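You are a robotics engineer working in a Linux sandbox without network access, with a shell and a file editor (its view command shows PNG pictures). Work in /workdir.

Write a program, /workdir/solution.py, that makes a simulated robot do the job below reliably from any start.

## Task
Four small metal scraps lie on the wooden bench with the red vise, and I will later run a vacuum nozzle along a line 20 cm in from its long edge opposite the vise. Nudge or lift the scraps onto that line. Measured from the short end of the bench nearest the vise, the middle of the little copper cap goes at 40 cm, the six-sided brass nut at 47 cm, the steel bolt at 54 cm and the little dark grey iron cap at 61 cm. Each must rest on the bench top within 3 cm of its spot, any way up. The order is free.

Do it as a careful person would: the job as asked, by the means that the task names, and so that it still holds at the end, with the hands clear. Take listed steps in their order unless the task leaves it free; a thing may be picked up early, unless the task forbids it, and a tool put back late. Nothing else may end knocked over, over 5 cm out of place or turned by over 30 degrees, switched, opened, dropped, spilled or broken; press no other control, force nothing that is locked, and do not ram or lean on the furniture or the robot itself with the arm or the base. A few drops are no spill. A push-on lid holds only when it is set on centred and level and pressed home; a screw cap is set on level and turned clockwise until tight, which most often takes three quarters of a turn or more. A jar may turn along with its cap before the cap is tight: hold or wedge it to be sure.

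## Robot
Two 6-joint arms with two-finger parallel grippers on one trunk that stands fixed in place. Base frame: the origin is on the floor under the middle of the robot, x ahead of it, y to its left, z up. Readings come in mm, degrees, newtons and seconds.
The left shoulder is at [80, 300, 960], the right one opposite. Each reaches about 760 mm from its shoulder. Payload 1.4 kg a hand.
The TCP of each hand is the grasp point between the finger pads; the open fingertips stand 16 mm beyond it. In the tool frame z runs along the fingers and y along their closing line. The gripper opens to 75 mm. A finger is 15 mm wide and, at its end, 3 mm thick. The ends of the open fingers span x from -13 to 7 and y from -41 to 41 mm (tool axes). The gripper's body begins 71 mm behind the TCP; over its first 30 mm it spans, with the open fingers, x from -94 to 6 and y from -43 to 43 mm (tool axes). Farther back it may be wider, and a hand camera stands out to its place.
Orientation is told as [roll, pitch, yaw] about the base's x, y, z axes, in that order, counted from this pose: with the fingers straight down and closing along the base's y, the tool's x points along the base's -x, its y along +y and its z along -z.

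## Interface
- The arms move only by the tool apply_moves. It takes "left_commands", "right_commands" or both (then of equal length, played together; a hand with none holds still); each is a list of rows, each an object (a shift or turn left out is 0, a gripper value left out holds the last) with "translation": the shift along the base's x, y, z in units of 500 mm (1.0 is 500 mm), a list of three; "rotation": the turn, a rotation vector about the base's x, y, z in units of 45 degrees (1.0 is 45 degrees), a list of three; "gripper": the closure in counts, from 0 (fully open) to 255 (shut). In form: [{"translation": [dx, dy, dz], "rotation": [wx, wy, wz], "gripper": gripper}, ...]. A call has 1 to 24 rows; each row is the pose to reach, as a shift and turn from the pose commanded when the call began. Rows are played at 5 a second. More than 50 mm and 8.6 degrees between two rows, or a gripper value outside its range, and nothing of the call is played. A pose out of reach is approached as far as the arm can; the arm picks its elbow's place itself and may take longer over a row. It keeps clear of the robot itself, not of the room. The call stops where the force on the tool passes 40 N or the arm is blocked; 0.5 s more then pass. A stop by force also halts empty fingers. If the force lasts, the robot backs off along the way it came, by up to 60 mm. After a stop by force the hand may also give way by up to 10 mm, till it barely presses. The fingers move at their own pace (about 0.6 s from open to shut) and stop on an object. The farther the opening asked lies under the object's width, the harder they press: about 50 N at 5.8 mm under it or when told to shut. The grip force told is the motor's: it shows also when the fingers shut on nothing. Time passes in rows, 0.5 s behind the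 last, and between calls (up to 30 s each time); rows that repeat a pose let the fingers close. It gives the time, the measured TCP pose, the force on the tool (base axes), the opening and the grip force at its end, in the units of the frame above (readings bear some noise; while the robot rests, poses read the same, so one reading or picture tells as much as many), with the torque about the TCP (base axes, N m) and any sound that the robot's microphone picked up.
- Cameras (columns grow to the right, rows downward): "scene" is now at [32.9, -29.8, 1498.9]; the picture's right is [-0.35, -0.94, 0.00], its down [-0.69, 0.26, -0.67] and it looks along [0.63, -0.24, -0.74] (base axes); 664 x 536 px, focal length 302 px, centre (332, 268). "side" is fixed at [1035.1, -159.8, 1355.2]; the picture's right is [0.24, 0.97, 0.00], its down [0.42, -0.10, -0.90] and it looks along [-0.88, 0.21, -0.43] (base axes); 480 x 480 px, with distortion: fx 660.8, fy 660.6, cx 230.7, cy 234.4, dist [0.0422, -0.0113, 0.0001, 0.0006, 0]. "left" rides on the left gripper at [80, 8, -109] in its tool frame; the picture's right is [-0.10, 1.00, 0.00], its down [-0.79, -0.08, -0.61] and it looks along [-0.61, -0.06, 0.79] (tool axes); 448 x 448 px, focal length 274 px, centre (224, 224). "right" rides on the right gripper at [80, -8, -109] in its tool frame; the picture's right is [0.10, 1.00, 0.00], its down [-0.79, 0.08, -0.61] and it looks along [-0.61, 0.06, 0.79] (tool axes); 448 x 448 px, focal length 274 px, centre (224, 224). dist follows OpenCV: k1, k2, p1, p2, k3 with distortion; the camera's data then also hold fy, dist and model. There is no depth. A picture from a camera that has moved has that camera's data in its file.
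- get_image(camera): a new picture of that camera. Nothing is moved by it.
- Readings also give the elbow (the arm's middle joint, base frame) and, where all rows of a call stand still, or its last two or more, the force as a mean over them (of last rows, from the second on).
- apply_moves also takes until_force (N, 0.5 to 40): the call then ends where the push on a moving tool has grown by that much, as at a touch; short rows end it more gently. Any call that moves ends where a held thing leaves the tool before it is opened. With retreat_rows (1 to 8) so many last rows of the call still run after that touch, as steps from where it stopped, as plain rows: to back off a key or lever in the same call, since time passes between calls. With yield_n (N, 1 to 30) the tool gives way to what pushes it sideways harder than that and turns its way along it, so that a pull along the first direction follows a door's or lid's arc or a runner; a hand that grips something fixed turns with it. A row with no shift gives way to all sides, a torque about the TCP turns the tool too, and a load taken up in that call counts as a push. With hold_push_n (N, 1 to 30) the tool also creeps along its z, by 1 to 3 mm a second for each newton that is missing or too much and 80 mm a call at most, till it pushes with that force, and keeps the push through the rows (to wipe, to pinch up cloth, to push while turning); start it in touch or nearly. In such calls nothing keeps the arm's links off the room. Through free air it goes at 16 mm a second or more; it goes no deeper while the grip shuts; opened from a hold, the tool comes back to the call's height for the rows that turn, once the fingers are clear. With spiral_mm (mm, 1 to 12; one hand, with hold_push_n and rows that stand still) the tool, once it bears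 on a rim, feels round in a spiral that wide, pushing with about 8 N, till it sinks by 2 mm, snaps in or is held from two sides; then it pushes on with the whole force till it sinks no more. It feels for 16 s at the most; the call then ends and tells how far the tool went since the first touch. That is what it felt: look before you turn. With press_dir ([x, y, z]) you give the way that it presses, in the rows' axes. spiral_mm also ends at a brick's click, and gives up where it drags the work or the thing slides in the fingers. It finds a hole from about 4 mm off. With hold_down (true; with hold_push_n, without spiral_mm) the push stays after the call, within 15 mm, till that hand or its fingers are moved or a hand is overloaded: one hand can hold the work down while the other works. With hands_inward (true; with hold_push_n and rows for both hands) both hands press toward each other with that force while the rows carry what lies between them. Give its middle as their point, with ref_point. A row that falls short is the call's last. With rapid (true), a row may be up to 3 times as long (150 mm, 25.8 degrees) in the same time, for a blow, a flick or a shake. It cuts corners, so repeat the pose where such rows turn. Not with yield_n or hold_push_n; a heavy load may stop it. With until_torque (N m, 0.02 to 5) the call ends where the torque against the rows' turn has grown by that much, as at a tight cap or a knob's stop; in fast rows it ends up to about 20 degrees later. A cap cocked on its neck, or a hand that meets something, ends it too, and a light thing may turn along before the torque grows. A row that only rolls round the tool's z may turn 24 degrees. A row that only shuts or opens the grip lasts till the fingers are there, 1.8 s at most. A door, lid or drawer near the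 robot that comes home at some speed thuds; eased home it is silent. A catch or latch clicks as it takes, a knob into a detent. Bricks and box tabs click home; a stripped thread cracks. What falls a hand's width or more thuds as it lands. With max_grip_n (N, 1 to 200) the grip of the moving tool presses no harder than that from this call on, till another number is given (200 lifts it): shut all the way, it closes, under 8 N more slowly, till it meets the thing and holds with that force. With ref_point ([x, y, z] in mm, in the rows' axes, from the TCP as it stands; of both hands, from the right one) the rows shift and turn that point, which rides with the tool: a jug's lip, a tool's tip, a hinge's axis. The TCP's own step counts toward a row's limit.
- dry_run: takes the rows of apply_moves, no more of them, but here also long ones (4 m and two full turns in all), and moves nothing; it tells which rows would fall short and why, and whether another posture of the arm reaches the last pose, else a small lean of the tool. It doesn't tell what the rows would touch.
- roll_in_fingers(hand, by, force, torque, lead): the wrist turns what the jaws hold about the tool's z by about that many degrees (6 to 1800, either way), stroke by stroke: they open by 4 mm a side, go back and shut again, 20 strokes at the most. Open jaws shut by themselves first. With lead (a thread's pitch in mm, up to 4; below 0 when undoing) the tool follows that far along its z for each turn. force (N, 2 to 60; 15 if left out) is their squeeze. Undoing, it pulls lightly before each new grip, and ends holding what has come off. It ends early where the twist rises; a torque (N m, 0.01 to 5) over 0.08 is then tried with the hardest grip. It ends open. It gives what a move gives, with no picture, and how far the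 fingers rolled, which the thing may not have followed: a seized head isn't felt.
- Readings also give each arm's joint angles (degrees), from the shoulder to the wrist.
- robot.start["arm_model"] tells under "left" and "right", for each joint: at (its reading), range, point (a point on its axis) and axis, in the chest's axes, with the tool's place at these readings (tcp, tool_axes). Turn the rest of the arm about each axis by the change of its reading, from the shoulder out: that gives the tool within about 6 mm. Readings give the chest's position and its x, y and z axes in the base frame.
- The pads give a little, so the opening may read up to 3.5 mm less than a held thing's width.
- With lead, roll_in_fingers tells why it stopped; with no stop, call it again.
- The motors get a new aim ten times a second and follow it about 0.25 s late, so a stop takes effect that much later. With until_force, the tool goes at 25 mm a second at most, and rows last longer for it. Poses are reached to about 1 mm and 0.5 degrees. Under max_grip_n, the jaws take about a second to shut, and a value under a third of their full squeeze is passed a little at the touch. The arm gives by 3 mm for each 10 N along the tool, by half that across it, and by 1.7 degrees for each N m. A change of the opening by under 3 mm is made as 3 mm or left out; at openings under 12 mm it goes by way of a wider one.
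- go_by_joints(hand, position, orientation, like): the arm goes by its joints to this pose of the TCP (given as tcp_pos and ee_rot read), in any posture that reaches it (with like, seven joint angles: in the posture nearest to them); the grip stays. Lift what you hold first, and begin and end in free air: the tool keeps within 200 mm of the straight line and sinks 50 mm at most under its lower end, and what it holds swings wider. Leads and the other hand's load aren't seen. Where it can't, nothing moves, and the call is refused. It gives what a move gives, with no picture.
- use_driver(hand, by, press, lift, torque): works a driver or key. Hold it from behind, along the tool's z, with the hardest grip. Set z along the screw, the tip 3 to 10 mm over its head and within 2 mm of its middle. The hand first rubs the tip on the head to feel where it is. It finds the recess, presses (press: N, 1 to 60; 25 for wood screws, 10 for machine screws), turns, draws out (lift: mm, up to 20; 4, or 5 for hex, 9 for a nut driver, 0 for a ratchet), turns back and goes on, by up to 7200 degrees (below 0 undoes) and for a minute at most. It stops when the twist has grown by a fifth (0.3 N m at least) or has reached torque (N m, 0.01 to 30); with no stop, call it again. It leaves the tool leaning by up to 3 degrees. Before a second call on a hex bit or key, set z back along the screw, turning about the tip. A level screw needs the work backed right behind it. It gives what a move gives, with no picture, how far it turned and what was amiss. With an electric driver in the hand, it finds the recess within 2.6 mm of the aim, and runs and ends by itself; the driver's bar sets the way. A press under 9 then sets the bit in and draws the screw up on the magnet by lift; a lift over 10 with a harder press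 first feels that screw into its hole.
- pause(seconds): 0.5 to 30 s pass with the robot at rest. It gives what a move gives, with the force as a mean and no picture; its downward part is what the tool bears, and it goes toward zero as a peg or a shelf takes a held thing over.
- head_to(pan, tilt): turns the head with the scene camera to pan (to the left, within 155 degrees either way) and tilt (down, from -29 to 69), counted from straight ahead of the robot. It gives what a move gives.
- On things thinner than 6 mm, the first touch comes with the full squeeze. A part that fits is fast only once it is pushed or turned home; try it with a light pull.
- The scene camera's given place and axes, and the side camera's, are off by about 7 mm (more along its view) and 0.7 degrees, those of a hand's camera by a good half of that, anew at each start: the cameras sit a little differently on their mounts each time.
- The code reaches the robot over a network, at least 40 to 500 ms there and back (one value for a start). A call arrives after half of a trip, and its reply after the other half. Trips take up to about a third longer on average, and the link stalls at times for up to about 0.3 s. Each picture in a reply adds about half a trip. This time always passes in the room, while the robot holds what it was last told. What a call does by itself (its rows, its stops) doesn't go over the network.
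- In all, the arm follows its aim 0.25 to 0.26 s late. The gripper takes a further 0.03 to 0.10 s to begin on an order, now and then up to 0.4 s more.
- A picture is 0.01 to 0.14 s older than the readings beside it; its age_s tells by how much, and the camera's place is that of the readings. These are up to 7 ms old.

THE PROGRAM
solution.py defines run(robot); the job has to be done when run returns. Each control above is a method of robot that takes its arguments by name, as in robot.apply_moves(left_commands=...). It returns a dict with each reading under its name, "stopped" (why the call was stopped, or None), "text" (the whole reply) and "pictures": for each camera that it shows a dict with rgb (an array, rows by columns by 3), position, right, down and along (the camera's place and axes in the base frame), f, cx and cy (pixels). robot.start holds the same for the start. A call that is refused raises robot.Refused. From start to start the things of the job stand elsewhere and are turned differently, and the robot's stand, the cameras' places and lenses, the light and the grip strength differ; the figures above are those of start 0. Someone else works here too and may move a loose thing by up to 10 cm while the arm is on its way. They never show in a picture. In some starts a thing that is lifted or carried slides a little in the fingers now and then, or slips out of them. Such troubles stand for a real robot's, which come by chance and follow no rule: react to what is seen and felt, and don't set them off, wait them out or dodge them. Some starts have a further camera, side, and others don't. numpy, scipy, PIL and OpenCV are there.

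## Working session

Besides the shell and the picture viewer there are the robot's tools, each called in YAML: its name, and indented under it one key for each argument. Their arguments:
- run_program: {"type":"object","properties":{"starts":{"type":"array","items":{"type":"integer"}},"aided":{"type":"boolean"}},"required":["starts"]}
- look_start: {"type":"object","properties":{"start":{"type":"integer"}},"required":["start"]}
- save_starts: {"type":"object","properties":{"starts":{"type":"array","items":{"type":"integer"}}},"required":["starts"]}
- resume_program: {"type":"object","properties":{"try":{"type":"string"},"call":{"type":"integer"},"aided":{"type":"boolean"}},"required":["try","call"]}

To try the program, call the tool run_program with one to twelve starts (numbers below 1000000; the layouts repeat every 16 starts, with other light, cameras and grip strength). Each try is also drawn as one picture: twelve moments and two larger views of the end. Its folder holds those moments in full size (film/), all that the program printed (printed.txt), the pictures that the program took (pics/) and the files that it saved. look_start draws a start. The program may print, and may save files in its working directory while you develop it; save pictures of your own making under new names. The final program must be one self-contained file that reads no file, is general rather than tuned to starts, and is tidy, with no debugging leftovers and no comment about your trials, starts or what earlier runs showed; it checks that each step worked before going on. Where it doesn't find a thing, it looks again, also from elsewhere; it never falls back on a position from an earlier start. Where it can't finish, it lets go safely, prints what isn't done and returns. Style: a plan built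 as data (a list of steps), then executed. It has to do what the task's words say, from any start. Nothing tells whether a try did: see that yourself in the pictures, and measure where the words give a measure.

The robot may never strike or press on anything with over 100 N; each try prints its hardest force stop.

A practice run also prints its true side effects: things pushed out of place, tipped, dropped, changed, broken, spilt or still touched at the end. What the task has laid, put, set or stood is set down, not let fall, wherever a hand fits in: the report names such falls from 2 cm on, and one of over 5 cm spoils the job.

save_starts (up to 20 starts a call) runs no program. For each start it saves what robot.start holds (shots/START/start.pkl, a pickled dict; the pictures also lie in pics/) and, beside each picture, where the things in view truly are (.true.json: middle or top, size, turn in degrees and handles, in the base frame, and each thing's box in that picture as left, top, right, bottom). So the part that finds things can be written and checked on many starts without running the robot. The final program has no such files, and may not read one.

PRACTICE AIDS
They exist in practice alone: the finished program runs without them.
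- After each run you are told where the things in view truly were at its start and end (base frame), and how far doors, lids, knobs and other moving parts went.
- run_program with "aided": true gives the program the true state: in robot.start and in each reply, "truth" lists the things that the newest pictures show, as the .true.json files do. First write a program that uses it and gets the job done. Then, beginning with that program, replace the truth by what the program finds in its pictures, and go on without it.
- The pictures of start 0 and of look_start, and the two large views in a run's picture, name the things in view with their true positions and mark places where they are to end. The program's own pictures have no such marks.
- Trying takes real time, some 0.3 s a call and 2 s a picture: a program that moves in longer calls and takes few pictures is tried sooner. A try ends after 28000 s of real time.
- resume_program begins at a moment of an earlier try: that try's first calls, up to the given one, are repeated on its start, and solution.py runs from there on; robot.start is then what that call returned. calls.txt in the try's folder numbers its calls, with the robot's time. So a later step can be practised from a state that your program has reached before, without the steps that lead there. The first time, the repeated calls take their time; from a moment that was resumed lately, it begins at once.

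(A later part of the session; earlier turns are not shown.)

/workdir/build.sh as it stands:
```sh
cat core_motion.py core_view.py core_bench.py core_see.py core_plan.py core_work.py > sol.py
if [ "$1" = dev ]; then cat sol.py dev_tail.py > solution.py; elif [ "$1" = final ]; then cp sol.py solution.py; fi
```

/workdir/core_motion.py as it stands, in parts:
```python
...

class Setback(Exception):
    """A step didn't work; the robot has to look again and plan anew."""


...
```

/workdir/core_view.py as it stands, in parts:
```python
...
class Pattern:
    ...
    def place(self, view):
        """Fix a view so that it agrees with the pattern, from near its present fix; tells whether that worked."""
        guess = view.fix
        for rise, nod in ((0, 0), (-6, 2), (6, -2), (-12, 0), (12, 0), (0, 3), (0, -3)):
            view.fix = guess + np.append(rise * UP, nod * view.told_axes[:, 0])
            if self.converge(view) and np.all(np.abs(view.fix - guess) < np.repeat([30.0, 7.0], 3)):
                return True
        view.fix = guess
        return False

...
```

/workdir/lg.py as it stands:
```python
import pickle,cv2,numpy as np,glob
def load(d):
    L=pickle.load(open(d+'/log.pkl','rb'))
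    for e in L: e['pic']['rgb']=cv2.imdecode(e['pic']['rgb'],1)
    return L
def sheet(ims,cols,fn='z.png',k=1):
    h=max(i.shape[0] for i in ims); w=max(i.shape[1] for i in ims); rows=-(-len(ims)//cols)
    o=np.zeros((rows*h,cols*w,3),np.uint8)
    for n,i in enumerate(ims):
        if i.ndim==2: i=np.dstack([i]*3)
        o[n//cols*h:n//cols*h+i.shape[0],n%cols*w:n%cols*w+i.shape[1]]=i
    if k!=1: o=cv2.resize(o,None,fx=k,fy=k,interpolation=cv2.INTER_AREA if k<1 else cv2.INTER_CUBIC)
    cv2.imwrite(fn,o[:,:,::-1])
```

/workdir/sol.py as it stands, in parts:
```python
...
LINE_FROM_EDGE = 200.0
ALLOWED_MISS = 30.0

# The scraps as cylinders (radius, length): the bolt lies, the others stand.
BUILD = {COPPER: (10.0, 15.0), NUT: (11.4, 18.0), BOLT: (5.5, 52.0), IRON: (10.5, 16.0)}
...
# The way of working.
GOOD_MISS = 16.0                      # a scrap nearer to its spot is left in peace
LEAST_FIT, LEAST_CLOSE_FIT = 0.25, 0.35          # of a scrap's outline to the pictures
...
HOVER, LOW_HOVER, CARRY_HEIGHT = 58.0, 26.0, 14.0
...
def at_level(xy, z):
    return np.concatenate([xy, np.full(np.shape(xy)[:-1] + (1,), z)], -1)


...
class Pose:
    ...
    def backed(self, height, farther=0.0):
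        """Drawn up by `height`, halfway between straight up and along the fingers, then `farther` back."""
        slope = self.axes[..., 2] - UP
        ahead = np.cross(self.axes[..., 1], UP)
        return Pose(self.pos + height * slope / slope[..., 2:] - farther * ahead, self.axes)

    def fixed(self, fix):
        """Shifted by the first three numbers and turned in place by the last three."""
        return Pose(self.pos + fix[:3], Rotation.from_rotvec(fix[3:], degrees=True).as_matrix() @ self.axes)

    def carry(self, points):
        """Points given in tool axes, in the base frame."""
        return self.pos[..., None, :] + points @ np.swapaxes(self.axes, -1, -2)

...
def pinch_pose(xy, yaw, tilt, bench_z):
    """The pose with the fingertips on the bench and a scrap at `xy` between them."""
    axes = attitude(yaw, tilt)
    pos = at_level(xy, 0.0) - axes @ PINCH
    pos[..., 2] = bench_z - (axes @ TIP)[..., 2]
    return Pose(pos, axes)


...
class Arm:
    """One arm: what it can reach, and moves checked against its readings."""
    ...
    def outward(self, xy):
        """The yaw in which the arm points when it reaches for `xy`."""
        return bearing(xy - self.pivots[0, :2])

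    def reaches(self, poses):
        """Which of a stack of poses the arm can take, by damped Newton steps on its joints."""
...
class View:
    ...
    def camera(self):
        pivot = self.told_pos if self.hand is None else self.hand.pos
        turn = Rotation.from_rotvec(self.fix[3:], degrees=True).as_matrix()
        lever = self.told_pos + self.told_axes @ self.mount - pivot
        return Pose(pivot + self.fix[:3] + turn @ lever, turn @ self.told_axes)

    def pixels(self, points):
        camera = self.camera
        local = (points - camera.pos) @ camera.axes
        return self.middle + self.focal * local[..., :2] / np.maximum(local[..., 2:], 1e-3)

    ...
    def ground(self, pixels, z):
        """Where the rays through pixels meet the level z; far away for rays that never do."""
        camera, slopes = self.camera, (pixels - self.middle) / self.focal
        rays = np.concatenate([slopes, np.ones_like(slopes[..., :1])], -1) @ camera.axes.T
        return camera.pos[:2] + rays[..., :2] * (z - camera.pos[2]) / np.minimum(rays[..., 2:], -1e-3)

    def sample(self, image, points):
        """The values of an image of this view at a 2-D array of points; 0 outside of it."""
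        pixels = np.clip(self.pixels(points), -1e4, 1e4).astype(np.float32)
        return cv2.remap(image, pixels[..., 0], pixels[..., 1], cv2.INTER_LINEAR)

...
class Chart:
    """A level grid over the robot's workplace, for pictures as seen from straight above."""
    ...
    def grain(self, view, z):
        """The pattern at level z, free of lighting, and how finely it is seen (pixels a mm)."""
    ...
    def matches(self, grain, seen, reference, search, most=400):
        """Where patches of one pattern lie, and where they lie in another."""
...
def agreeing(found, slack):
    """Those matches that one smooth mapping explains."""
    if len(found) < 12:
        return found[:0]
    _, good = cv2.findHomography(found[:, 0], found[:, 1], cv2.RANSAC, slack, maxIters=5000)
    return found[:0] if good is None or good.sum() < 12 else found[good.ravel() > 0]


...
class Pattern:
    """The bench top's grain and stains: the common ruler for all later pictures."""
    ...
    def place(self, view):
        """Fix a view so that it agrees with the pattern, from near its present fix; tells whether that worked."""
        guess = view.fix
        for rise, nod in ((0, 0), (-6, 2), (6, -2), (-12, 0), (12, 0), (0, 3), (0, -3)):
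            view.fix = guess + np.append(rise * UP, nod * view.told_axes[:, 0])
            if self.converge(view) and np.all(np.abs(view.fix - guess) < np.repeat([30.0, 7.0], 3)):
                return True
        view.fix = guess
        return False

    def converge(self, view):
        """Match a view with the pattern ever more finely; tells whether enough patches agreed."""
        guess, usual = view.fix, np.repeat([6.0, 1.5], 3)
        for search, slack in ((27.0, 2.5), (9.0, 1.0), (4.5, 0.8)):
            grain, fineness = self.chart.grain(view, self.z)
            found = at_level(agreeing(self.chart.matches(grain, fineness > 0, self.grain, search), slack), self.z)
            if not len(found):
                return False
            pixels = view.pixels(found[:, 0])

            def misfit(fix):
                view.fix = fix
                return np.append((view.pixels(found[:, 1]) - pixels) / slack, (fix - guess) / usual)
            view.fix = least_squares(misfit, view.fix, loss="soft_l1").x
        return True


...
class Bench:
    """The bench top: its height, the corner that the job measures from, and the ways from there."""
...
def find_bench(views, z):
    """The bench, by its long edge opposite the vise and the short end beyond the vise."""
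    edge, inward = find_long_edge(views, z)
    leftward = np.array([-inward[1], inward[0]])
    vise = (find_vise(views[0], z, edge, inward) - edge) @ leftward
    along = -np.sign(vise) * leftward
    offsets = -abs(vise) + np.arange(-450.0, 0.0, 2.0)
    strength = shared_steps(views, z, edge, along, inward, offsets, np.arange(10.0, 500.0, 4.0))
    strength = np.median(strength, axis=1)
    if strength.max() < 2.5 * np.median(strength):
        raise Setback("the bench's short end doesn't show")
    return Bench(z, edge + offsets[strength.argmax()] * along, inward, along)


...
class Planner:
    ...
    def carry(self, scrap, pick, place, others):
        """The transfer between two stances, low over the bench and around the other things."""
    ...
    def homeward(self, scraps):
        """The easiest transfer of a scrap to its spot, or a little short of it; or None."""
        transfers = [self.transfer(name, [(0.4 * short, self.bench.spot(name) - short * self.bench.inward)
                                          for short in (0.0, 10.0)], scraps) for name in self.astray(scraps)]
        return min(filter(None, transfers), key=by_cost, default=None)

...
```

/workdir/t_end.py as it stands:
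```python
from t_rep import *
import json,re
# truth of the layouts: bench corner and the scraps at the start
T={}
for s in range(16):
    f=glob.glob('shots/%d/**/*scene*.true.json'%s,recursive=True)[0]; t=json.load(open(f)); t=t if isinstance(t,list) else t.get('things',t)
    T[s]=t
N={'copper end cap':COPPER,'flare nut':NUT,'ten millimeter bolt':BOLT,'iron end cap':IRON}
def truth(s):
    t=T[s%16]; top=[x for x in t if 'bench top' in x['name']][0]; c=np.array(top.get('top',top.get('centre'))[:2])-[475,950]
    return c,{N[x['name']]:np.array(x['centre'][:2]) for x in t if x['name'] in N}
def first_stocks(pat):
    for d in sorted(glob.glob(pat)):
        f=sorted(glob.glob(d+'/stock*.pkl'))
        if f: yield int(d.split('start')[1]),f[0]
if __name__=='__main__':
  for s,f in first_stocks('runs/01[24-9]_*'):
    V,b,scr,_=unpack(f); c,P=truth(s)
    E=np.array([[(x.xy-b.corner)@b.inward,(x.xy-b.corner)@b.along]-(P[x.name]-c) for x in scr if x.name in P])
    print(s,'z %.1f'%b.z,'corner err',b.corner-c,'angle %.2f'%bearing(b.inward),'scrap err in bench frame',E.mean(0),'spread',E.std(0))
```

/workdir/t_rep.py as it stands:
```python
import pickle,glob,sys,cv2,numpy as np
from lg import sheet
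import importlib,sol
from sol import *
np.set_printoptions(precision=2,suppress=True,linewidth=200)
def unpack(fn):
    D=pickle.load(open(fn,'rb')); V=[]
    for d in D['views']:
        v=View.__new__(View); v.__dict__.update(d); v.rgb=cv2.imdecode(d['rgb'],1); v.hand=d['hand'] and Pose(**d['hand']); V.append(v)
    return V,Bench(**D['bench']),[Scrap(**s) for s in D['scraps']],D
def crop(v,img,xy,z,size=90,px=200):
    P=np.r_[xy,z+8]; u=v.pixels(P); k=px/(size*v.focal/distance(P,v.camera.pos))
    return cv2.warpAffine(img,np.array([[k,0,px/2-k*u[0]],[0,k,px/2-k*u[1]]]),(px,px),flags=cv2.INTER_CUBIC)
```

```bash
cd /workdir && grep -B14 -A14 "lowered -14.7" runs/014_start1007/log.txt | cut -c1-200; grep -B10 -A2 "lowered -5.8" runs/014_start2010/log.txt | cut -c1-200; cat > t_fixes.py <<'E'
import glob,sys,re,numpy as np
np.set_printoptions(precision=1,suppress=True,linewidth=200)
R=[]
for fn in sorted(sum([glob.glob('runs/%s_*/log.txt'%a) for a in sys.argv[1:]],[])):
    prev=None
    for l in open(fn):
        if l.startswith('STEP'):
            step=l.split()[1]
            if step=='approach': prev=None
        m=re.search(r'fix \[(.*)\] (\w+) (\d+) tip h (\S+)',l)
        if m and m[2]=='True':
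            f=np.array(m[1].split(),float)
            if prev is not None: R.append((int(m[3]),np.linalg.norm((f-prev)[:3]),np.linalg.norm((f-prev)[3:]),step,fn[5:-8]))
            else: R.append((int(m[3]),-1,-1,'first',fn[5:-8]))
            prev=f
N=np.array([r[:3] for r in R])
for lo,hi in ((0,25),(25,40),(40,60),(60,100),(100,150),(150,999)):
    m=(N[:,0]>=lo)&(N[:,0]<hi)&(N[:,1]>=0)
    if m.any(): print(lo,hi,m.sum(),np.percentile(N[m,1],[50,90,100]),np.percentile(N[m,2],[50,90,100]))
print('first',sorted([r[0] for r in R if r[3]=='first'])[:10]); print('take',sorted([r[0] for r in R if r[3]=='take'])[:10])
for r in sorted(R,key=lambda r:-r[1])[:8]: print(r)
E
python t_fixes.py 010 012 013 014
```

```text
STEP check  t=269
  fits {'copper': (0.48, 0), 'brass ': (0.52, 0), 'steel ': (0.31, 0.03), 'iron c': (0.59, 0.05)}
  stock 5 z 902.2 [ 452. -447.] {'iron c': (array([657.5, 161.5]), 6), 'brass ': (array([650.5,  23. ]), 2), 'copper': (array([650., -48.]), 2), 'steel ': (array([743., 174.]), 122)}
STEP approach [('left', array([743.5, 173.5]), -24, 53.0, 46.0, 16.5)] t=292
    opening 46.0 46.2 0.2 [-0.5 -0.5 -2.1]
STEP take steel bolt t=304
    fix [-12.3   5.2 -24.4   1.7   6.5   1. ] True 30 tip h 50.0
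    close steel bolt [739. 178.] 126 moved [-4.5  4.5] fit 0.93
    fix [-13.5   6.1 -27.7   1.3   7.    0.9] True 196 tip h 54.2
    close steel bolt [737.5 179.5] 126 moved [-1.5  1.5] fit 0.94
      l cmd [ 15.1  -4.5 -28.3] tip [731.7 186.2  23.1] F [-3.4  0.3 -0.3] w 46.2 0.0  
      l cmd [ 11.   -8.9 -23.2] tip [739.2 179.6   3.2] F [-0.1  0.6  1.8] w 46.2 0.0  
      l cmd [ 3.5 -2.3 -3.2] tip [739.2 179.6   3.2] F [-0.6  0.   1. ] w 46.2 0.0  OUT OF REACH
      l cmd [ 3.5 -2.3 -3.2] tip [741.2 176.8 -14.8] F [-5.7  2.5  4.5] w 46.2 0.0  
    lowered -14.7 xy err [-1.3 -0.5]
    opening 0.0 8.5 18.8 [-0.9  0.2  0.9]
STEP carry  t=316
      l cmd [ 0.  0. 14.] tip [745.6 175.7  -1.8] F [-0.7  0.1  1.1] w 8.5 18.7  OUT OF REACH
    fix [-13.5   6.1 -27.7   1.3   7.    0.9] False 0 tip h 3.5
    fix [-13.5   6.1 -27.7   1.3   7.    0.9] False 0 tip h 5.5
    fix [  2.1   5.8 -22.1   2.5   5.9  -0. ] True 26 tip h 19.3
STEP set_down [('left', array([652.,  93.]), -15, 53.0, 46.0, 4.0)] t=321
      l cmd [-16.2  -0.2 -19.2] tip [657.7  90.7   1.2] F [ 9.1 -3.5 -0.3] w 8.5 18.9  
    lowered 1.1 xy err [ 0.1 -0.9]
    opening 46.0 46.5 0.1 [ 3.9 -2.1 -0.5]
STEP withdraw  t=325
STEP check  t=333
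  fits {'copper': (0.46, 0), 'brass ': (0.49, 0), 'steel ': (0.34, 0.04), 'iron c': (0.6, 0.06)}
  stock 5 z 902.2 [ 452. -447.] {'iron c': (array([659., 162.]), 7), 'brass ': (array([650.5,  23. ]), 2), 'copper': (array([650., -48.]), 2), 'steel ': (array([655.5,  90.5]), 4)}
    fix [-3.3 -1.4  5.5 -1.3 -3.5 -1.1] True 222 tip h 56.5
    close brass nut [578.3  37.5] 0 moved [0. 0.] fit 0.89
      l cmd [  9.8  -7.6 -30.4] tip [575.5  40.7  32. ] F [-6.4  3.5 -0.8] w 44.9 0.0  
      l cmd [  7.1  -5.7 -31.8] tip [581.5  34.8   1.5] F [-6.8  3.9  0.7] w 44.9 0.0  
    lowered 1.4 xy err [-0.9 -0.2]
    opening 0.0 20.3 13.4 [-3.5  1.6  0.8]
STEP carry  t=255
    fix [ 6.  -4.8 -3.6 -1.1 -2.2 -1.5] True 22 tip h 8.4
STEP set_down [('left', array([645.9,  24.4]), -30, 49.0, 46.0, 9.9)] t=257
      l cmd [-10.3   3.8  -8.6] tip [651.4  20.4  -5.8] F [ 9.5 -4.6  1.4] w 20.3 13.7  
    lowered -5.8 xy err [ 1.5 -1.3]
    opening 46.0 46.4 0.0 [ 4.4 -1.5  0. ]
STEP withdraw  t=260
0 25 10 [ 7.7 14.7 18.9] [1.1 1.7 2.1]
25 40 14 [ 4.   8.5 16.6] [1.1 2.  2.9]
40 60 20 [3.  5.1 6.9] [0.7 1.7 2.7]
60 100 28 [1.7 3.5 5.8] [0.4 1.1 1.6]
100 150 33 [2.3 4.3 8.1] [0.4 1.1 2.1]
150 999 422 [ 1.1  2.9 13.4] [0.2 0.5 1.3]
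first [30, 150, 162, 175, 178, 179, 180, 188, 188, 193]
take [110, 136, 156, 160, 162, 170, 172, 174, 178, 178]
(21, np.float64(18.896031329355907), np.float64(1.104536101718726), 'carry', '014_start1002')
(26, np.float64(16.57739424638263), np.float64(1.8601075237738272), 'carry', '014_start1007')
(20, np.float64(14.207040508142432), np.float64(0.9433981132056606), 'carry', '014_start3018')
(22, np.float64(13.448419981544301), np.float64(1.3747727084867518), 'carry', '014_start2010')
(152, np.float64(13.426093996393739), np.float64(0.9949874371066203), 'carry', '013_start31')
(21, np.float64(9.656603957913983), np.float64(0.6164414002968975), 'carry', '010_start31')
(37, np.float64(8.469946871143879), np.float64(0.22360679774997871), 'carry', '010_start10')
(38, np.float64(8.41961994391671), np.float64(1.0049875621120887), 'carry', '013_start31')
```

```bash
cd /workdir && cat > t_end2.py <<'E'
from t_end import *
ims=[]
for d in ['runs/014_start1008','runs/012_start28','runs/012_start29']:
    (s,f),=first_stocks(d); V,b,scr,_=unpack(f); c,P=truth(s)
    print(s); 
    for v in V: print('  ',v.fix)
    for x in scr: print(x.name,x.xy-P[x.name])
    u,w=np.meshgrid(np.arange(-30,520,2.),np.arange(-50,50,.5),indexing='ij')
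    pts=at_level(b.corner+u[...,None]*b.inward+w[...,None]*b.along,b.z)
    for v in [V[0]]+V[5:]:
        im=v.sample(v.rgb,pts); im[:,100]=(255,0,0); ims.append(im)
sheet(ims,5,k=1.2)
E
python t_end2.py
```

```text
1008
   [-5.22 -1.07  5.46  0.3  -1.06 -0.41]
   [ 2.01 -4.19  2.42 -1.71 -4.21 -0.03]
   [-1.34 -5.42 -1.47 -2.93 -0.29 -0.62]
   [-0.88  0.5  -0.73 -2.57  0.25 -0.47]
   [-2.05 -3.06 -5.05 -2.85  0.61  0.05]
   [ 5.82  2.91 -2.03  0.32 -1.12  1.1 ]
   [ 3.39  4.82 -1.56 -0.23 -0.64  1.23]
   [ 2.9   2.45 -2.18 -0.5  -0.91  0.95]
   [ 1.89  4.41 -1.7  -0.26 -0.18  1.1 ]
iron cap [ 0.02 -0.47]
copper cap [4.59 4.63]
steel bolt [ 0.15 -1.05]
brass nut [4.16 3.68]
28
   [-3.6  -2.61  5.09  0.58 -0.24 -0.36]
   [  3.81 -14.52  -2.64  -5.35   1.81   2.92]
   [-0.02  3.34 -5.61 -0.5   3.32  2.97]
   [ 0.61  8.61 -7.06  0.66  4.41  3.07]
   [ 3.27  5.88 -4.15  0.25  1.45  2.84]
   [ 0.35  3.56  0.89 -0.37 -0.26  0.2 ]
   [-0.01  0.17  2.51 -1.18 -0.7  -0.  ]
   [ 0.62 -2.08  1.15 -1.26 -1.01 -0.32]
   [-0.52  0.91  3.45 -1.35 -0.4   0.13]
iron cap [ 1.   -2.74]
brass nut [ 0.5  -0.74]
copper cap [1.   1.76]
steel bolt [-0.5  -2.74]
29
   [ 8.21 -1.87 -8.74 -0.37  0.26  0.34]
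   [-0.28 -0.78  0.09 -0.25  2.08 -1.29]
   [-0.48  5.7  -1.34  2.84  1.66 -1.05]
   [ 3.64  7.01 -4.78  3.46  0.98 -0.6 ]
   [ 1.08  4.02 -1.72  3.01  1.73 -1.13]
   [ -8.89 -13.68   6.75  -1.99  -2.42   0.25]
   [-5.55 -0.75  8.23  1.16 -2.62  0.43]
   [-1.92 -2.04  6.36  1.19 -2.31 -0.04]
   [-6.07  4.72  6.09  1.53 -1.93  0.33]
copper cap [ 3.  -1.5]
iron cap [4.  2.5]
brass nut [ 4. -1.]
steel bolt [ 2.  -0.5]
```

View /workdir/z.png

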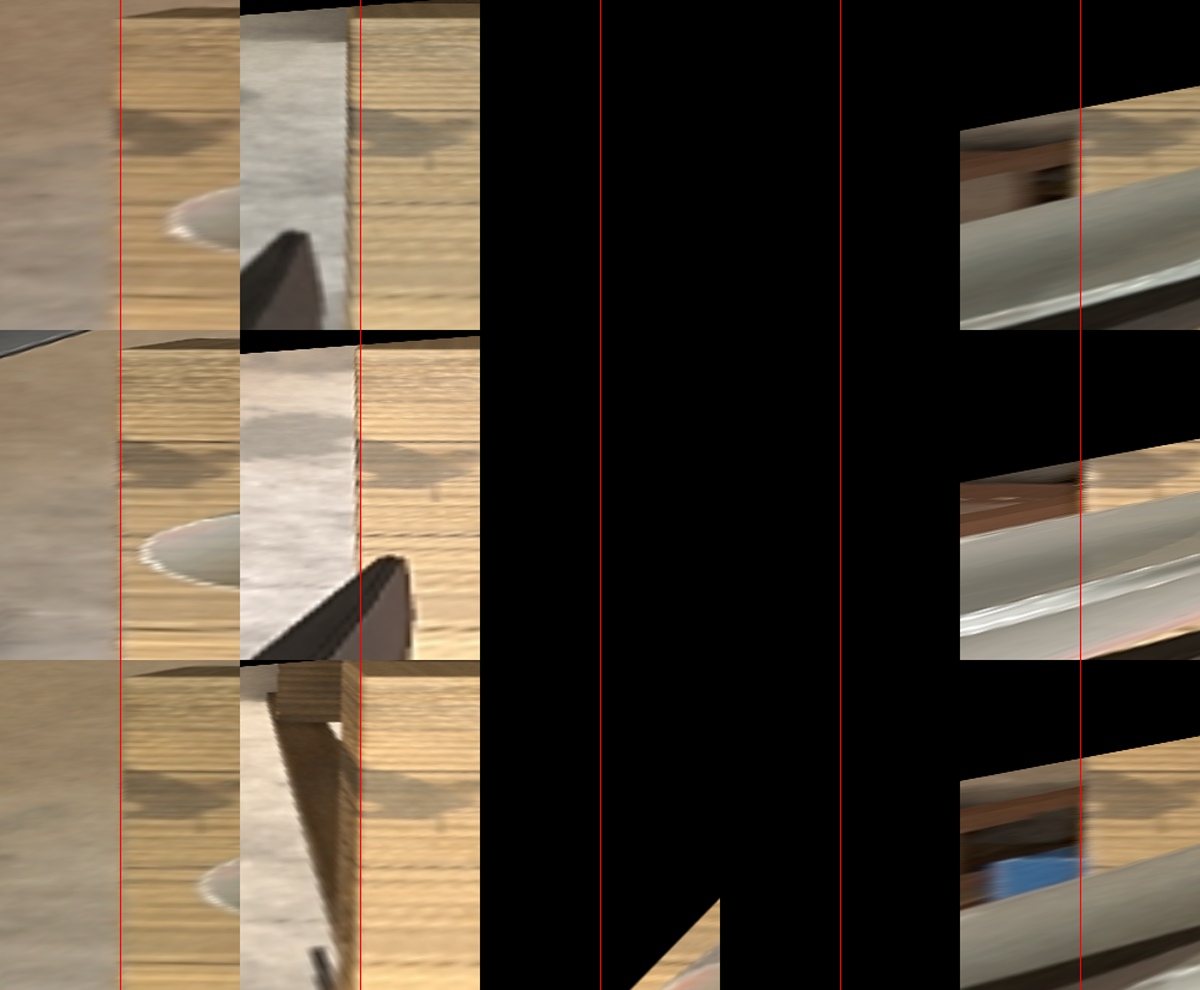

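```bash
cd /workdir && cat > t_pairs.py <<'E'
from t_end import *
from multiprocessing import Pool
def one(a):
    s,f=a; V,b,scr,_=unpack(f); c,P=truth(s); scene=V[0]; z=b.z
    chart=Chart(1.5); ref,_=chart.grain(scene,z); pairs=[]
    for i,v in enumerate(V[1:]):
        g,fi=chart.grain(v,z); found=at_level(agreeing(chart.matches(g,fi>0,ref,6.0),1.0),z)
        pairs.append((v.pixels(found[:,0]),scene.pixels(found[:,1])))
    marks=np.array([b.corner+150*b.inward]+[x.xy for x in scr]); true=np.array([c+[150,0]]+[P[x.name] for x in scr])
    px=scene.pixels(at_level(marks,z)); line=scene.pixels(at_level(np.array([b.corner+100*b.along,b.corner+800*b.along]),z))
    for v in V: v.rgb=None
    return s,V,z,pairs,px,line,true
with Pool(2) as p: R=p.map(one,list(first_stocks('runs/01[24-9]_*')))
pickle.dump(R,open('pairs.pkl','wb'))
E
time python t_pairs.py
cat > t_prior.py <<'E'
from t_rep import *
R=pickle.load(open('pairs.pkl','rb'))
# true fixes: rescale the solution with the truth, then regress shift on turn
X=[];
for s,V,z,pairs,px,line,true in R:
    m=V[0].ground(px,z)
    a=(m[1:]-m[1:].mean(0))@[1,1j]; t=(true[1:]-true[1:].mean(0))@[1,1j]
    k=(t*a.conj()).sum()/(abs(a)**2).sum()
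    def T(p):
        q=((p[:2]-m[1:].mean(0))@[1,1j])*k; return np.r_[np.array([q.real,q.imag])+true[1:].mean(0),900+(p[2]-z)*abs(k)]
    print(s,'scale %.2f%%'%((1/abs(k)-1)*100),'end %.1f'%(T(np.r_[m[0],z])[1]-true[0,1]),end=' | ')
    for i,v in enumerate(V[1:]):
        h=v.hand.fixed(v.fix); cam=v.camera.pos; pos=T(cam)+(h.pos-cam)
        turn=v.fix[3:]+[0,0,np.degrees(np.angle(k))]
        X.append((i,*(v.hand.axes.T@(pos-v.hand.pos)),*(v.hand.axes.T@turn),*(pos-v.hand.pos)))
X=np.array(X); print()
print('sd shift (tool)',X[:,1:4].std(0),'mean',X[:,1:4].mean(0),'sd turn',X[:,4:7].std(0),'mean',X[:,4:7].mean(0))
A=np.c_[np.radians(X[:,4:7]),np.ones(len(X))]; C=np.linalg.lstsq(A,X[:,1:4],rcond=None)[0]; print(C); res=X[:,1:4]-A@C; print('res',res.std(0))
for i in range(8): print(i,X[X[:,0]==i,7:].mean(0),X[X[:,0]==i,7:].std(0),res[X[:,0]==i].mean(0))
E
python t_prior.py
```

```text
16 scale -0.88% end -0.5 | 17 scale -0.37% end 0.4 | 18 scale 0.88% end 3.2 | 20 scale -0.76% end 3.7 | 21 scale -1.14% end 0.9 | 22 scale -0.51% end -1.4 | 23 scale 0.16% end 2.4 | 24 scale -0.66% end 1.8 | 25 scale 0.06% end -0.7 | 28 scale -1.10% end 4.0 | 29 scale 1.40% end 2.9 | 30 scale -0.30% end 3.0 | 1002 scale -1.03% end -0.1 | 1007 scale -1.03% end 0.1 | 1008 scale -2.14% end 2.2 | 1009 scale -0.76% end 0.8 | 1011 scale -0.38% end 0.4 | 1012 scale -0.01% end 4.3 | 1013 scale -0.46% end 2.6 | 1019 scale 0.05% end 3.0 | 1022 scale -0.29% end 1.9 | 2010 scale -0.64% end -1.0 | 2015 scale 0.03% end 2.7 | 3018 scale -0.73% end -0.6 | 
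sd shift (tool) [3.72 5.12 5.17] mean [ 2.13  1.42 -3.69] sd turn [1.61 2.11 1.93] mean [ 0.14 -0.07  0.45]
[[  4.56 -82.52 -21.43]
 [ 67.79  22.97 105.02]
 [  5.36  14.23 -19.98]
 [  2.16   1.54  -3.35]]
res [2.8  4.35 3.15]
0 [-1.5   1.92  1.44] [3.77 8.73 4.59] [-0.96  1.43  2.37]
1 [-2.89  3.48  1.18] [1.92 4.46 6.55] [-0.02  0.39 -0.21]
2 [-0.69  5.43  0.02] [2.51 5.75 6.87] [ 0.77  0.39 -0.85]
3 [-2.99  2.02  0.46] [3.61 6.71 5.11] [-0.95  0.62  1.64]
4 [-5.36 -1.82  2.65] [3.32 5.25 2.95] [ 1.72 -2.36 -0.6 ]
5 [-5.04 -0.13  3.36] [2.5  2.64 4.24] [ 0.17  0.5  -1.32]
6 [-2.69 -2.5   2.12] [3.04 3.28 4.33] [-0.78  0.01 -0.31]
7 [-4.05  1.93  2.39] [2.67 4.12 3.73] [ 0.04 -0.97 -0.72]
real	0m12.932s
user	0m24.164s
sys	0m1.300s
```

```bash
cd /workdir && cat > t_prior2.py <<'E'
from t_rep import *
from multiprocessing import Pool
R=pickle.load(open('pairs.pkl','rb'))
def solve(r,pivot,sp,sr,ss=(4.0,0.4)):
    s,V,z,pairs,px,line,true=r; scene=V[0]
    v0=np.r_[z,np.concatenate([v.fix for v in V])]; keep=[v.fix.copy() for v in V]
    def mis(val):
        for v,f in zip(V,val[1:].reshape(-1,6)): v.fix=f
        g=[(v.pixels(at_level(scene.ground(b[::4],val[0]),val[0]))-a[::4]).ravel()*2 for v,(a,b) in zip(V[1:],pairs)]
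        pr=[scene.fix/np.repeat(ss,3)]
        for v in V[1:]:
            P=np.array([pivot],float); d=(v.hand.fixed(v.fix).carry(P)-v.hand.carry(P))[0]@v.hand.axes
            pr+= [d/sp,v.fix[3:]/sr]
        return np.concatenate(g+pr)
    val=least_squares(mis,v0,x_scale='jac',max_nfev=6).x; mis(val)
    m=scene.ground(px,val[0])
    for v,k in zip(V,keep): v.fix=k
    return (np.mean(m[1:,1]-m[0,1])/np.mean(true[1:,1]-true[0,1])-1)*610,val[0]-900
def tr(a):
    E=np.array([solve(r,*a) for r in R]); return a,E.mean(0),E.std(0),np.abs(E).max(0)
with Pool(2) as p:
  for o in p.imap(tr,[((0,0,0),6,2.5),((-100,0,-75),4,2.5),((-44,0,-150),4,2.5),((-100,0,-75),np.array([3,4.5,3]),2.5),((-44,0,-75),4,2.5),((-150,0,-150),4,2.5),((-100,0,-75),4,2.5,(7,0.7)),((-100,0,-75),4,2.5,(3,0.4))]): print(*o)
E
time python t_prior2.py
```

```text
((0, 0, 0), 6, 2.5) [-4.71 -0.54] [4.3  3.15] [17.27  5.61]
((-100, 0, -75), 4, 2.5) [-5.89 -0.07] [4.97 4.49] [16.82  8.75]
((-44, 0, -150), 4, 2.5) [-6.04  0.09] [5.44 3.  ] [19.31  7.01]
((-100, 0, -75), array([3. , 4.5, 3. ]), 2.5) [-6.1  -0.07] [5.23 4.79] [17.16  9.04]
((-44, 0, -75), 4, 2.5) [-5.74 -0.12] [4.15 3.31] [16.88  6.62]
((-150, 0, -150), 4, 2.5) [-6.35  0.2 ] [7.06 5.09] [19.19 11.06]
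((-100, 0, -75), 4, 2.5, (7, 0.7)) [-6.61  0.07] [4.66 4.33] [14.88  8.74]
((-100, 0, -75), 4, 2.5, (3, 0.4)) [-5.38 -0.2 ] [5.5  4.63] [17.88  8.75]
real	0m26.211s
user	0m51.882s
sys	0m0.176s
```

```bash
cd /workdir && python - <<'E'
def sub(fn,*pairs):
    s=open(fn).read()
    for a,b in pairs:
        assert s.count(a)==1,(fn,a,s.count(a))
        s=s.replace(a,b)
    open(fn,'w').write(s)
sub('core_view.py',
("((27.0, 2.5), (9.0, 1.0), (4.5, 0.8))","((27.0, 2.5), (12.0, 1.5), (9.0, 1.0), (4.5, 0.8))"),
('''loss="soft_l1").x
        return True''','''loss="soft_l1").x
        return len(found) >= 40'''),
("np.repeat([30.0, 7.0], 3)","np.repeat([40.0, 10.0], 3)"))
sub('core_bench.py',
("    return Bench(z, edge + offsets[strength.argmax()] * along, inward, along)","    return Bench(z, edge + offsets[strength.argmax()] * along - BEVEL * (inward + along), inward, along)"))
sub('core_motion.py',
("ALLOWED_MISS = 30.0\n","ALLOWED_MISS = 30.0\nBEVEL = 2.0                           # the top's edges show this far inside of the bench's sides\n"),
("GOOD_MISS = 16.0 ","GOOD_MISS = 14.0 "))
sub('core_plan.py',("[(0.4 * short,","[(0.5 * short,"),("for short in (0.0, 10.0)","for short in (0.0, 8.0)"))
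E
sh build.sh dev; cat > t_reg.py <<'E'
from t_rep import *
import sol,time
from multiprocessing import Pool
_ag=sol.agreeing; N=[]
def ag(f,s): r=_ag(f,s); N.append(len(r)); return r
sol.agreeing=ag
def one(d):
    out=[]
    for fn in sorted(glob.glob(d+'/[sc]*[0-9].pkl'),key=lambda f:f[-7:]):
        V,b,scr,D=unpack(fn)
        if 'stock' in fn:
            if len(V)>5: pat=Pattern(V,b.z); usual=D['fix']
        else:
            v=V[0]; old=v.fix; v.fix=min(usual,key=lambda u:np.linalg.norm((u-old)*[1,1,1,3,3,3])); g=v.fix; N.clear(); t=time.time(); ok=pat.place(v)
            out.append((ok,N[-1],len(N),np.linalg.norm((v.fix-old)[:3]),np.abs(v.fix-g)[:3].max(),np.abs(v.fix-g)[3:].max(),time.time()-t,fn))
    return out
with Pool(2) as p: R=sum(p.map(one,sorted(glob.glob('runs/014_*'))),[])
print(len(R),sum(r[0] for r in R))
for k,rev in ((1,0),(2,1),(3,1),(4,1),(6,1)): print(k,[(round(float(r[k]),1),r[-1][14:]) for r in sorted(R,key=lambda r:r[k],reverse=rev)[:3]])
E
time python t_reg.py
```

```text
114 113
1 [(0.0, '1007/close014.pkl'), (149.0, '1007/close013.pkl'), (163.0, '1002/close015.pkl')]
2 [(16.0, '1007/close014.pkl'), (8.0, '1007/close013.pkl'), (4.0, '1002/close002.pkl')]
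3 [(26.5, '1007/close014.pkl'), (1.4, '1007/close013.pkl'), (0.9, '3018/close011.pkl')]
4 [(17.2, '1007/close013.pkl'), (16.7, '1007/close002.pkl'), (11.5, '2015/close012.pkl')]
6 [(1.8, '1007/close014.pkl'), (0.8, '1007/close013.pkl'), (0.5, '1019/close003.pkl')]
real	0m33.421s
user	1m0.354s
sys	0m1.750s
```

```bash
cd /workdir && sed -i 's/((0, 0), (-6, 2), (6, -2), (-12, 0), (12, 0), (0, 3), (0, -3))/((0, 0), (-6, 2), (6, -2), (-14, 4), (14, -4), (-12, 0), (12, 0), (0, 3), (0, -3))/' core_view.py && sh build.sh dev && python t_reg.py
```

```text
114 114
1 [(149.0, '1007/close013.pkl'), (163.0, '1002/close015.pkl'), (173.0, '2010/close015.pkl')]
2 [(12.0, '1007/close014.pkl'), (8.0, '1007/close013.pkl'), (4.0, '1002/close002.pkl')]
3 [(1.4, '1007/close013.pkl'), (0.9, '3018/close011.pkl'), (0.7, '1008/close006.pkl')]
4 [(19.6, '1007/close014.pkl'), (17.2, '1007/close013.pkl'), (16.7, '1007/close002.pkl')]
6 [(1.4, '1007/close014.pkl'), (0.9, '1007/close013.pkl'), (0.6, '1019/close012.pkl')]
```

```bash
cd /workdir && cat > t_moves.py <<'E'
import glob,re,numpy as np
from numpy import array
for fn in sorted(glob.glob('runs/0*/log.txt')):
    if '013_' in fn: continue
    prev=None; flag=None
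    for l in open(fn):
        if 'no longer' in l: flag=l.split("the ")[-1][:6]
        if l.strip().startswith('stock') and '{' in l:
            t=re.sub(r'\s+',' ',l[l.index('{'):]); cur=eval(t)
            if flag and prev and flag in prev and flag in cur: print(fn[5:-8],flag,prev[flag][0],cur[flag][0]-prev[flag][0])
            prev=cur; flag=None
E
python t_moves.py; cat > t_reach.py <<'E'
from t_rep import *
class Rb: start=pickle.load(open('shots/0/start.pkl','rb'))
a=Arm(Rb,'left')
for y in (300,250,200,150,100,50,0):
    xs=np.arange(600,800,4.); xy=np.c_[xs,0*xs+y]; best=0
    for d in (-7,7):
        P=pinch_pose(xy,a.outward(xy)+d,53+0*xs,900.); ok=a.reaches(P)&a.reaches(P.backed(HOVER)); best=max(best,xs[ok].max())
    print(y,best,np.hypot(best-80,y-300).round())
E
python t_reach.py
```

```text
008_start10 brass  [578.5  35.4] [-0.5  0. ]
008_start127 copper [582.4 -19. ] [-89.9  10.5]
008_start127 copper [492.5  -8.5] [0. 0.]
008_start127 copper [492.5  -8.5] [0. 0.]
008_start37 brass  [432.5 -37.6] [0.5 0. ]
009_start19 steel  [503.5   4.9] [ 62.  -64.5]
010_start42 iron c [686.7 259.6] [-84.5  -0.5]
012_start18 copper [ 379.  -115.7] [ 21. -61.]
012_start21 brass  [433.5 -37.7] [-1.  0.]
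012_start22 steel  [390.5 121.7] [  0. -81.]
012_start28 brass  [532.5  -2.7] [-56.5  -2. ]
014_start1002 copper [ 616.  -109.2] [-11.   49.5]
014_start1007 steel  [640.5 166. ] [103.    7.5]
014_start1022 steel  [456.5  12.7] [  8.5 -58. ]
014_start2015 iron c [497.4 310.5] [ 60.1 -21.7]
300 740.0 660.0
250 740.0 662.0
200 736.0 664.0
150 724.0 661.0
100 712.0 663.0
50 696.0 665.0
0 672.0 664.0
```

```bash
cd /workdir && sh build.sh final && python -c "import solution" && awk 'length>120{print FNR": "length}' solution.py; wc -l solution.py; grep -n -i -E "start [0-9]|trial|debug|pickle|open\(|truth|print\(" solution.py; sed -n 1,56p solution.py; python - <<'E'
import re
s=open('/workdir/solution.py').read()
print(re.findall(r'.*\n\n\n\n.*',s), [i for i,l in enumerate(s.split('\n')) if l!=l.rstrip()], repr(s[-60:]))
for m in re.finditer(r'\n(\n*)# -{20,}.*\n(\n*)',s): print(len(m[1]),len(m[2]),end=' | ')
E
```

```text
1135 solution.py
1105:            print(f"Setback in the step '{name}': {trouble}.")
1135:    print("Not done: " + "; ".join(undone) + "." if undone else "All four scraps lie on their spots.")
"""Line up four metal scraps on the bench with the red vise.

The head and hand cameras survey the bench. The planner turns what they show into a list of steps,
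and the worker carries these out and checks each. After a setback it looks again and plans anew.

Lengths are in mm and angles in degrees, in the robot's base frame unless noted.
"""
from dataclasses import dataclass, replace
from itertools import combinations, product

import cv2
import numpy as np
from scipy import ndimage
from scipy.optimize import least_squares
from scipy.spatial import cKDTree
from scipy.spatial.transform import Rotation

# The job: how far from the vise's end of the bench each scrap belongs.
COPPER, NUT, BOLT, IRON = "copper cap", "brass nut", "steel bolt", "iron cap"
SPOT_FROM_END = {COPPER: 400.0, NUT: 470.0, BOLT: 540.0, IRON: 610.0}
LINE_FROM_EDGE = 200.0
ALLOWED_MISS = 30.0
BEVEL = 2.0                           # the top's edges show this far inside of the bench's sides

# The scraps as cylinders (radius, length): the bolt lies, the others stand.
BUILD = {COPPER: (10.0, 15.0), NUT: (11.4, 18.0), BOLT: (5.5, 52.0), IRON: (10.5, 16.0)}
SCRAP_RADIUS, MID_HEIGHT = 11.0, 8.0
TINTS, COVERED = slice(0, 4), 4       # among the ratings of a pixel, see Sight

# The robot.
SIDES = {"left": 1.0, "right": -1.0}
FINGERS_DOWN = np.diag([-1.0, 1.0, -1.0])
FULL_OPENING = 75.0
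TIP = np.array([7.0, 0.0, 16.0])      # the fingers' lowest corner, tool axes
PINCH = np.array([0.5, 0.0, 4.0])     # where a scrap sits best between them
FINGER_OUTLINE = [                    # tool z, least tool x, thickness
    (16, 0, 2.5), (0, -8, 4.5), (-12, -16, 6.5), (-32, -30, 15), (-52, -55, 23), (-71, -90, 23)]
LEAST_ELBOW = 22.0                    # the arm is never stretched straighter
UP = np.array([0.0, 0.0, 1.0])

# The way of working.
GOOD_MISS = 14.0                      # a scrap nearer to its spot is left in peace
LEAST_FIT, LEAST_CLOSE_FIT = 0.25, 0.35          # of a scrap's outline to the pictures
OPENINGS, WIDE_OPENINGS = (46.0, 34.0), (74.0,)  # of the fingers as they come down
TILTS = (15, 20, 25, 30, 35, 40, 45, 49, 53)     # beyond that the hand's camera meets the bench
HOVER, LOW_HOVER, CARRY_HEIGHT = 58.0, 26.0, 14.0
GRIP_N, TOUCH_N = 15.0, 25.0
AMPLE_ROOM = 20.0                     # between a hand and the things around it
IMPOSSIBLE = 1000.0                   # the cost of what is out of reach or would bump into something
LOOKOUTS = [                          # x, y, height over the rest pose, yaw, tilt; for the left hand
    (290, 470, 210, -10, 35), (330, 170, 235, -20, 35), (400, 50, 190, -55, 38), (370, 120, 180, 20, 38)]
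VANTAGES = [                          # the head's pan and tilt, and the lookouts' shift outward
    (-5, 48, 0), (-12, 45, 30), (3, 51, -25)]
MOST_PLANS = 30


[] [] '+ "." if undone else "All four scraps lie on their spots.")\n'
2 1 | 2 1 | 2 1 | 2 1 | 2 1 | 2 1 | 2 1 | 
```

```bash
cd /workdir && python - <<'E'
s=open('core_motion.py').read()
a=s.index('# The job: how far'); b=s.index('class Setback')
s=s[:a]+'''# The job: how far from the vise's end of the bench each scrap belongs.
COPPER, NUT, BOLT, IRON = "copper cap", "brass nut", "steel bolt", "iron cap"
SPOT_FROM_END = {COPPER: 400.0, NUT: 470.0, BOLT: 540.0, IRON: 610.0}
LINE_FROM_EDGE = 200.0
ALLOWED_MISS = 30.0

# The scraps as cylinders (radius, length): the bolt lies, the others stand.
BUILD = {COPPER: (10.0, 15.0), NUT: (11.4, 18.0), BOLT: (5.5, 52.0), IRON: (10.5, 16.0)}
SCRAP_RADIUS, MID_HEIGHT = 11.0, 8.0

# The robot.
SIDES = {"left": 1.0, "right": -1.0}
UP = np.array([0.0, 0.0, 1.0])
FINGERS_DOWN = np.diag([-1.0, 1.0, -1.0])
FULL_OPENING = 75.0
LEAST_ELBOW = 22.0                                 # the arm is never stretched straighter
TIP = np.array([7.0, 0.0, 16.0])                   # the fingers' lowest corner, tool axes
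PINCH = np.array([0.5, 0.0, 4.0])                  # where a scrap sits best between them
FINGER_OUTLINE = [                                 # tool z, least tool x, thickness
    (16, 0, 2.5), (0, -8, 4.5), (-12, -16, 6.5), (-32, -30, 15), (-52, -55, 23), (-71, -90, 23)]

# The way of looking.
LOOKOUTS = [                                       # x, y, height over the rest pose, yaw, tilt; left hand
    (290, 470, 210, -10, 35), (330, 170, 235, -20, 35), (400, 50, 190, -55, 38), (370, 120, 180, 20, 38)]
VANTAGES = [                                       # the head's pan and tilt, and the lookouts' shift outward
    (-5, 48, 0), (-12, 45, 30), (3, 51, -25)]
BEVEL = 2.0                                        # the top's edges show this far inside of the bench's sides
LEAST_FIT, LEAST_CLOSE_FIT = 0.25, 0.35            # of a scrap's outline to the pictures
TINTS, COVERED = slice(0, 4), 4                    # among the ratings of a pixel, see Sight

# The way of working.
GOOD_MISS = 14.0                                   # a scrap nearer to its spot is left in peace
OPENINGS, WIDE_OPENINGS = (46.0, 34.0), (74.0,)    # of the fingers as they come down
TILTS = (15, 20, 25, 30, 35, 40, 45, 49, 53)       # beyond that the hand's camera meets the bench
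HOVER, LOW_HOVER, CARRY_HEIGHT = 58.0, 26.0, 14.0  # of the fingertips over the bench
GRIP_N, TOUCH_N = 15.0, 25.0
AMPLE_ROOM = 20.0                                  # between a hand and the things around it
IMPOSSIBLE = 1000.0                                # the cost of what is out of reach or would bump into something
MOST_PLANS = 30


'''+s[b:]
open('core_motion.py','w').write(s)
E
sh build.sh final && python -c "import solution" && awk 'length>120{print FNR": "length}' solution.py; md5sum solution.py
```

```text
c9be77265c06361428a7f4175198f4d7  solution.py
```

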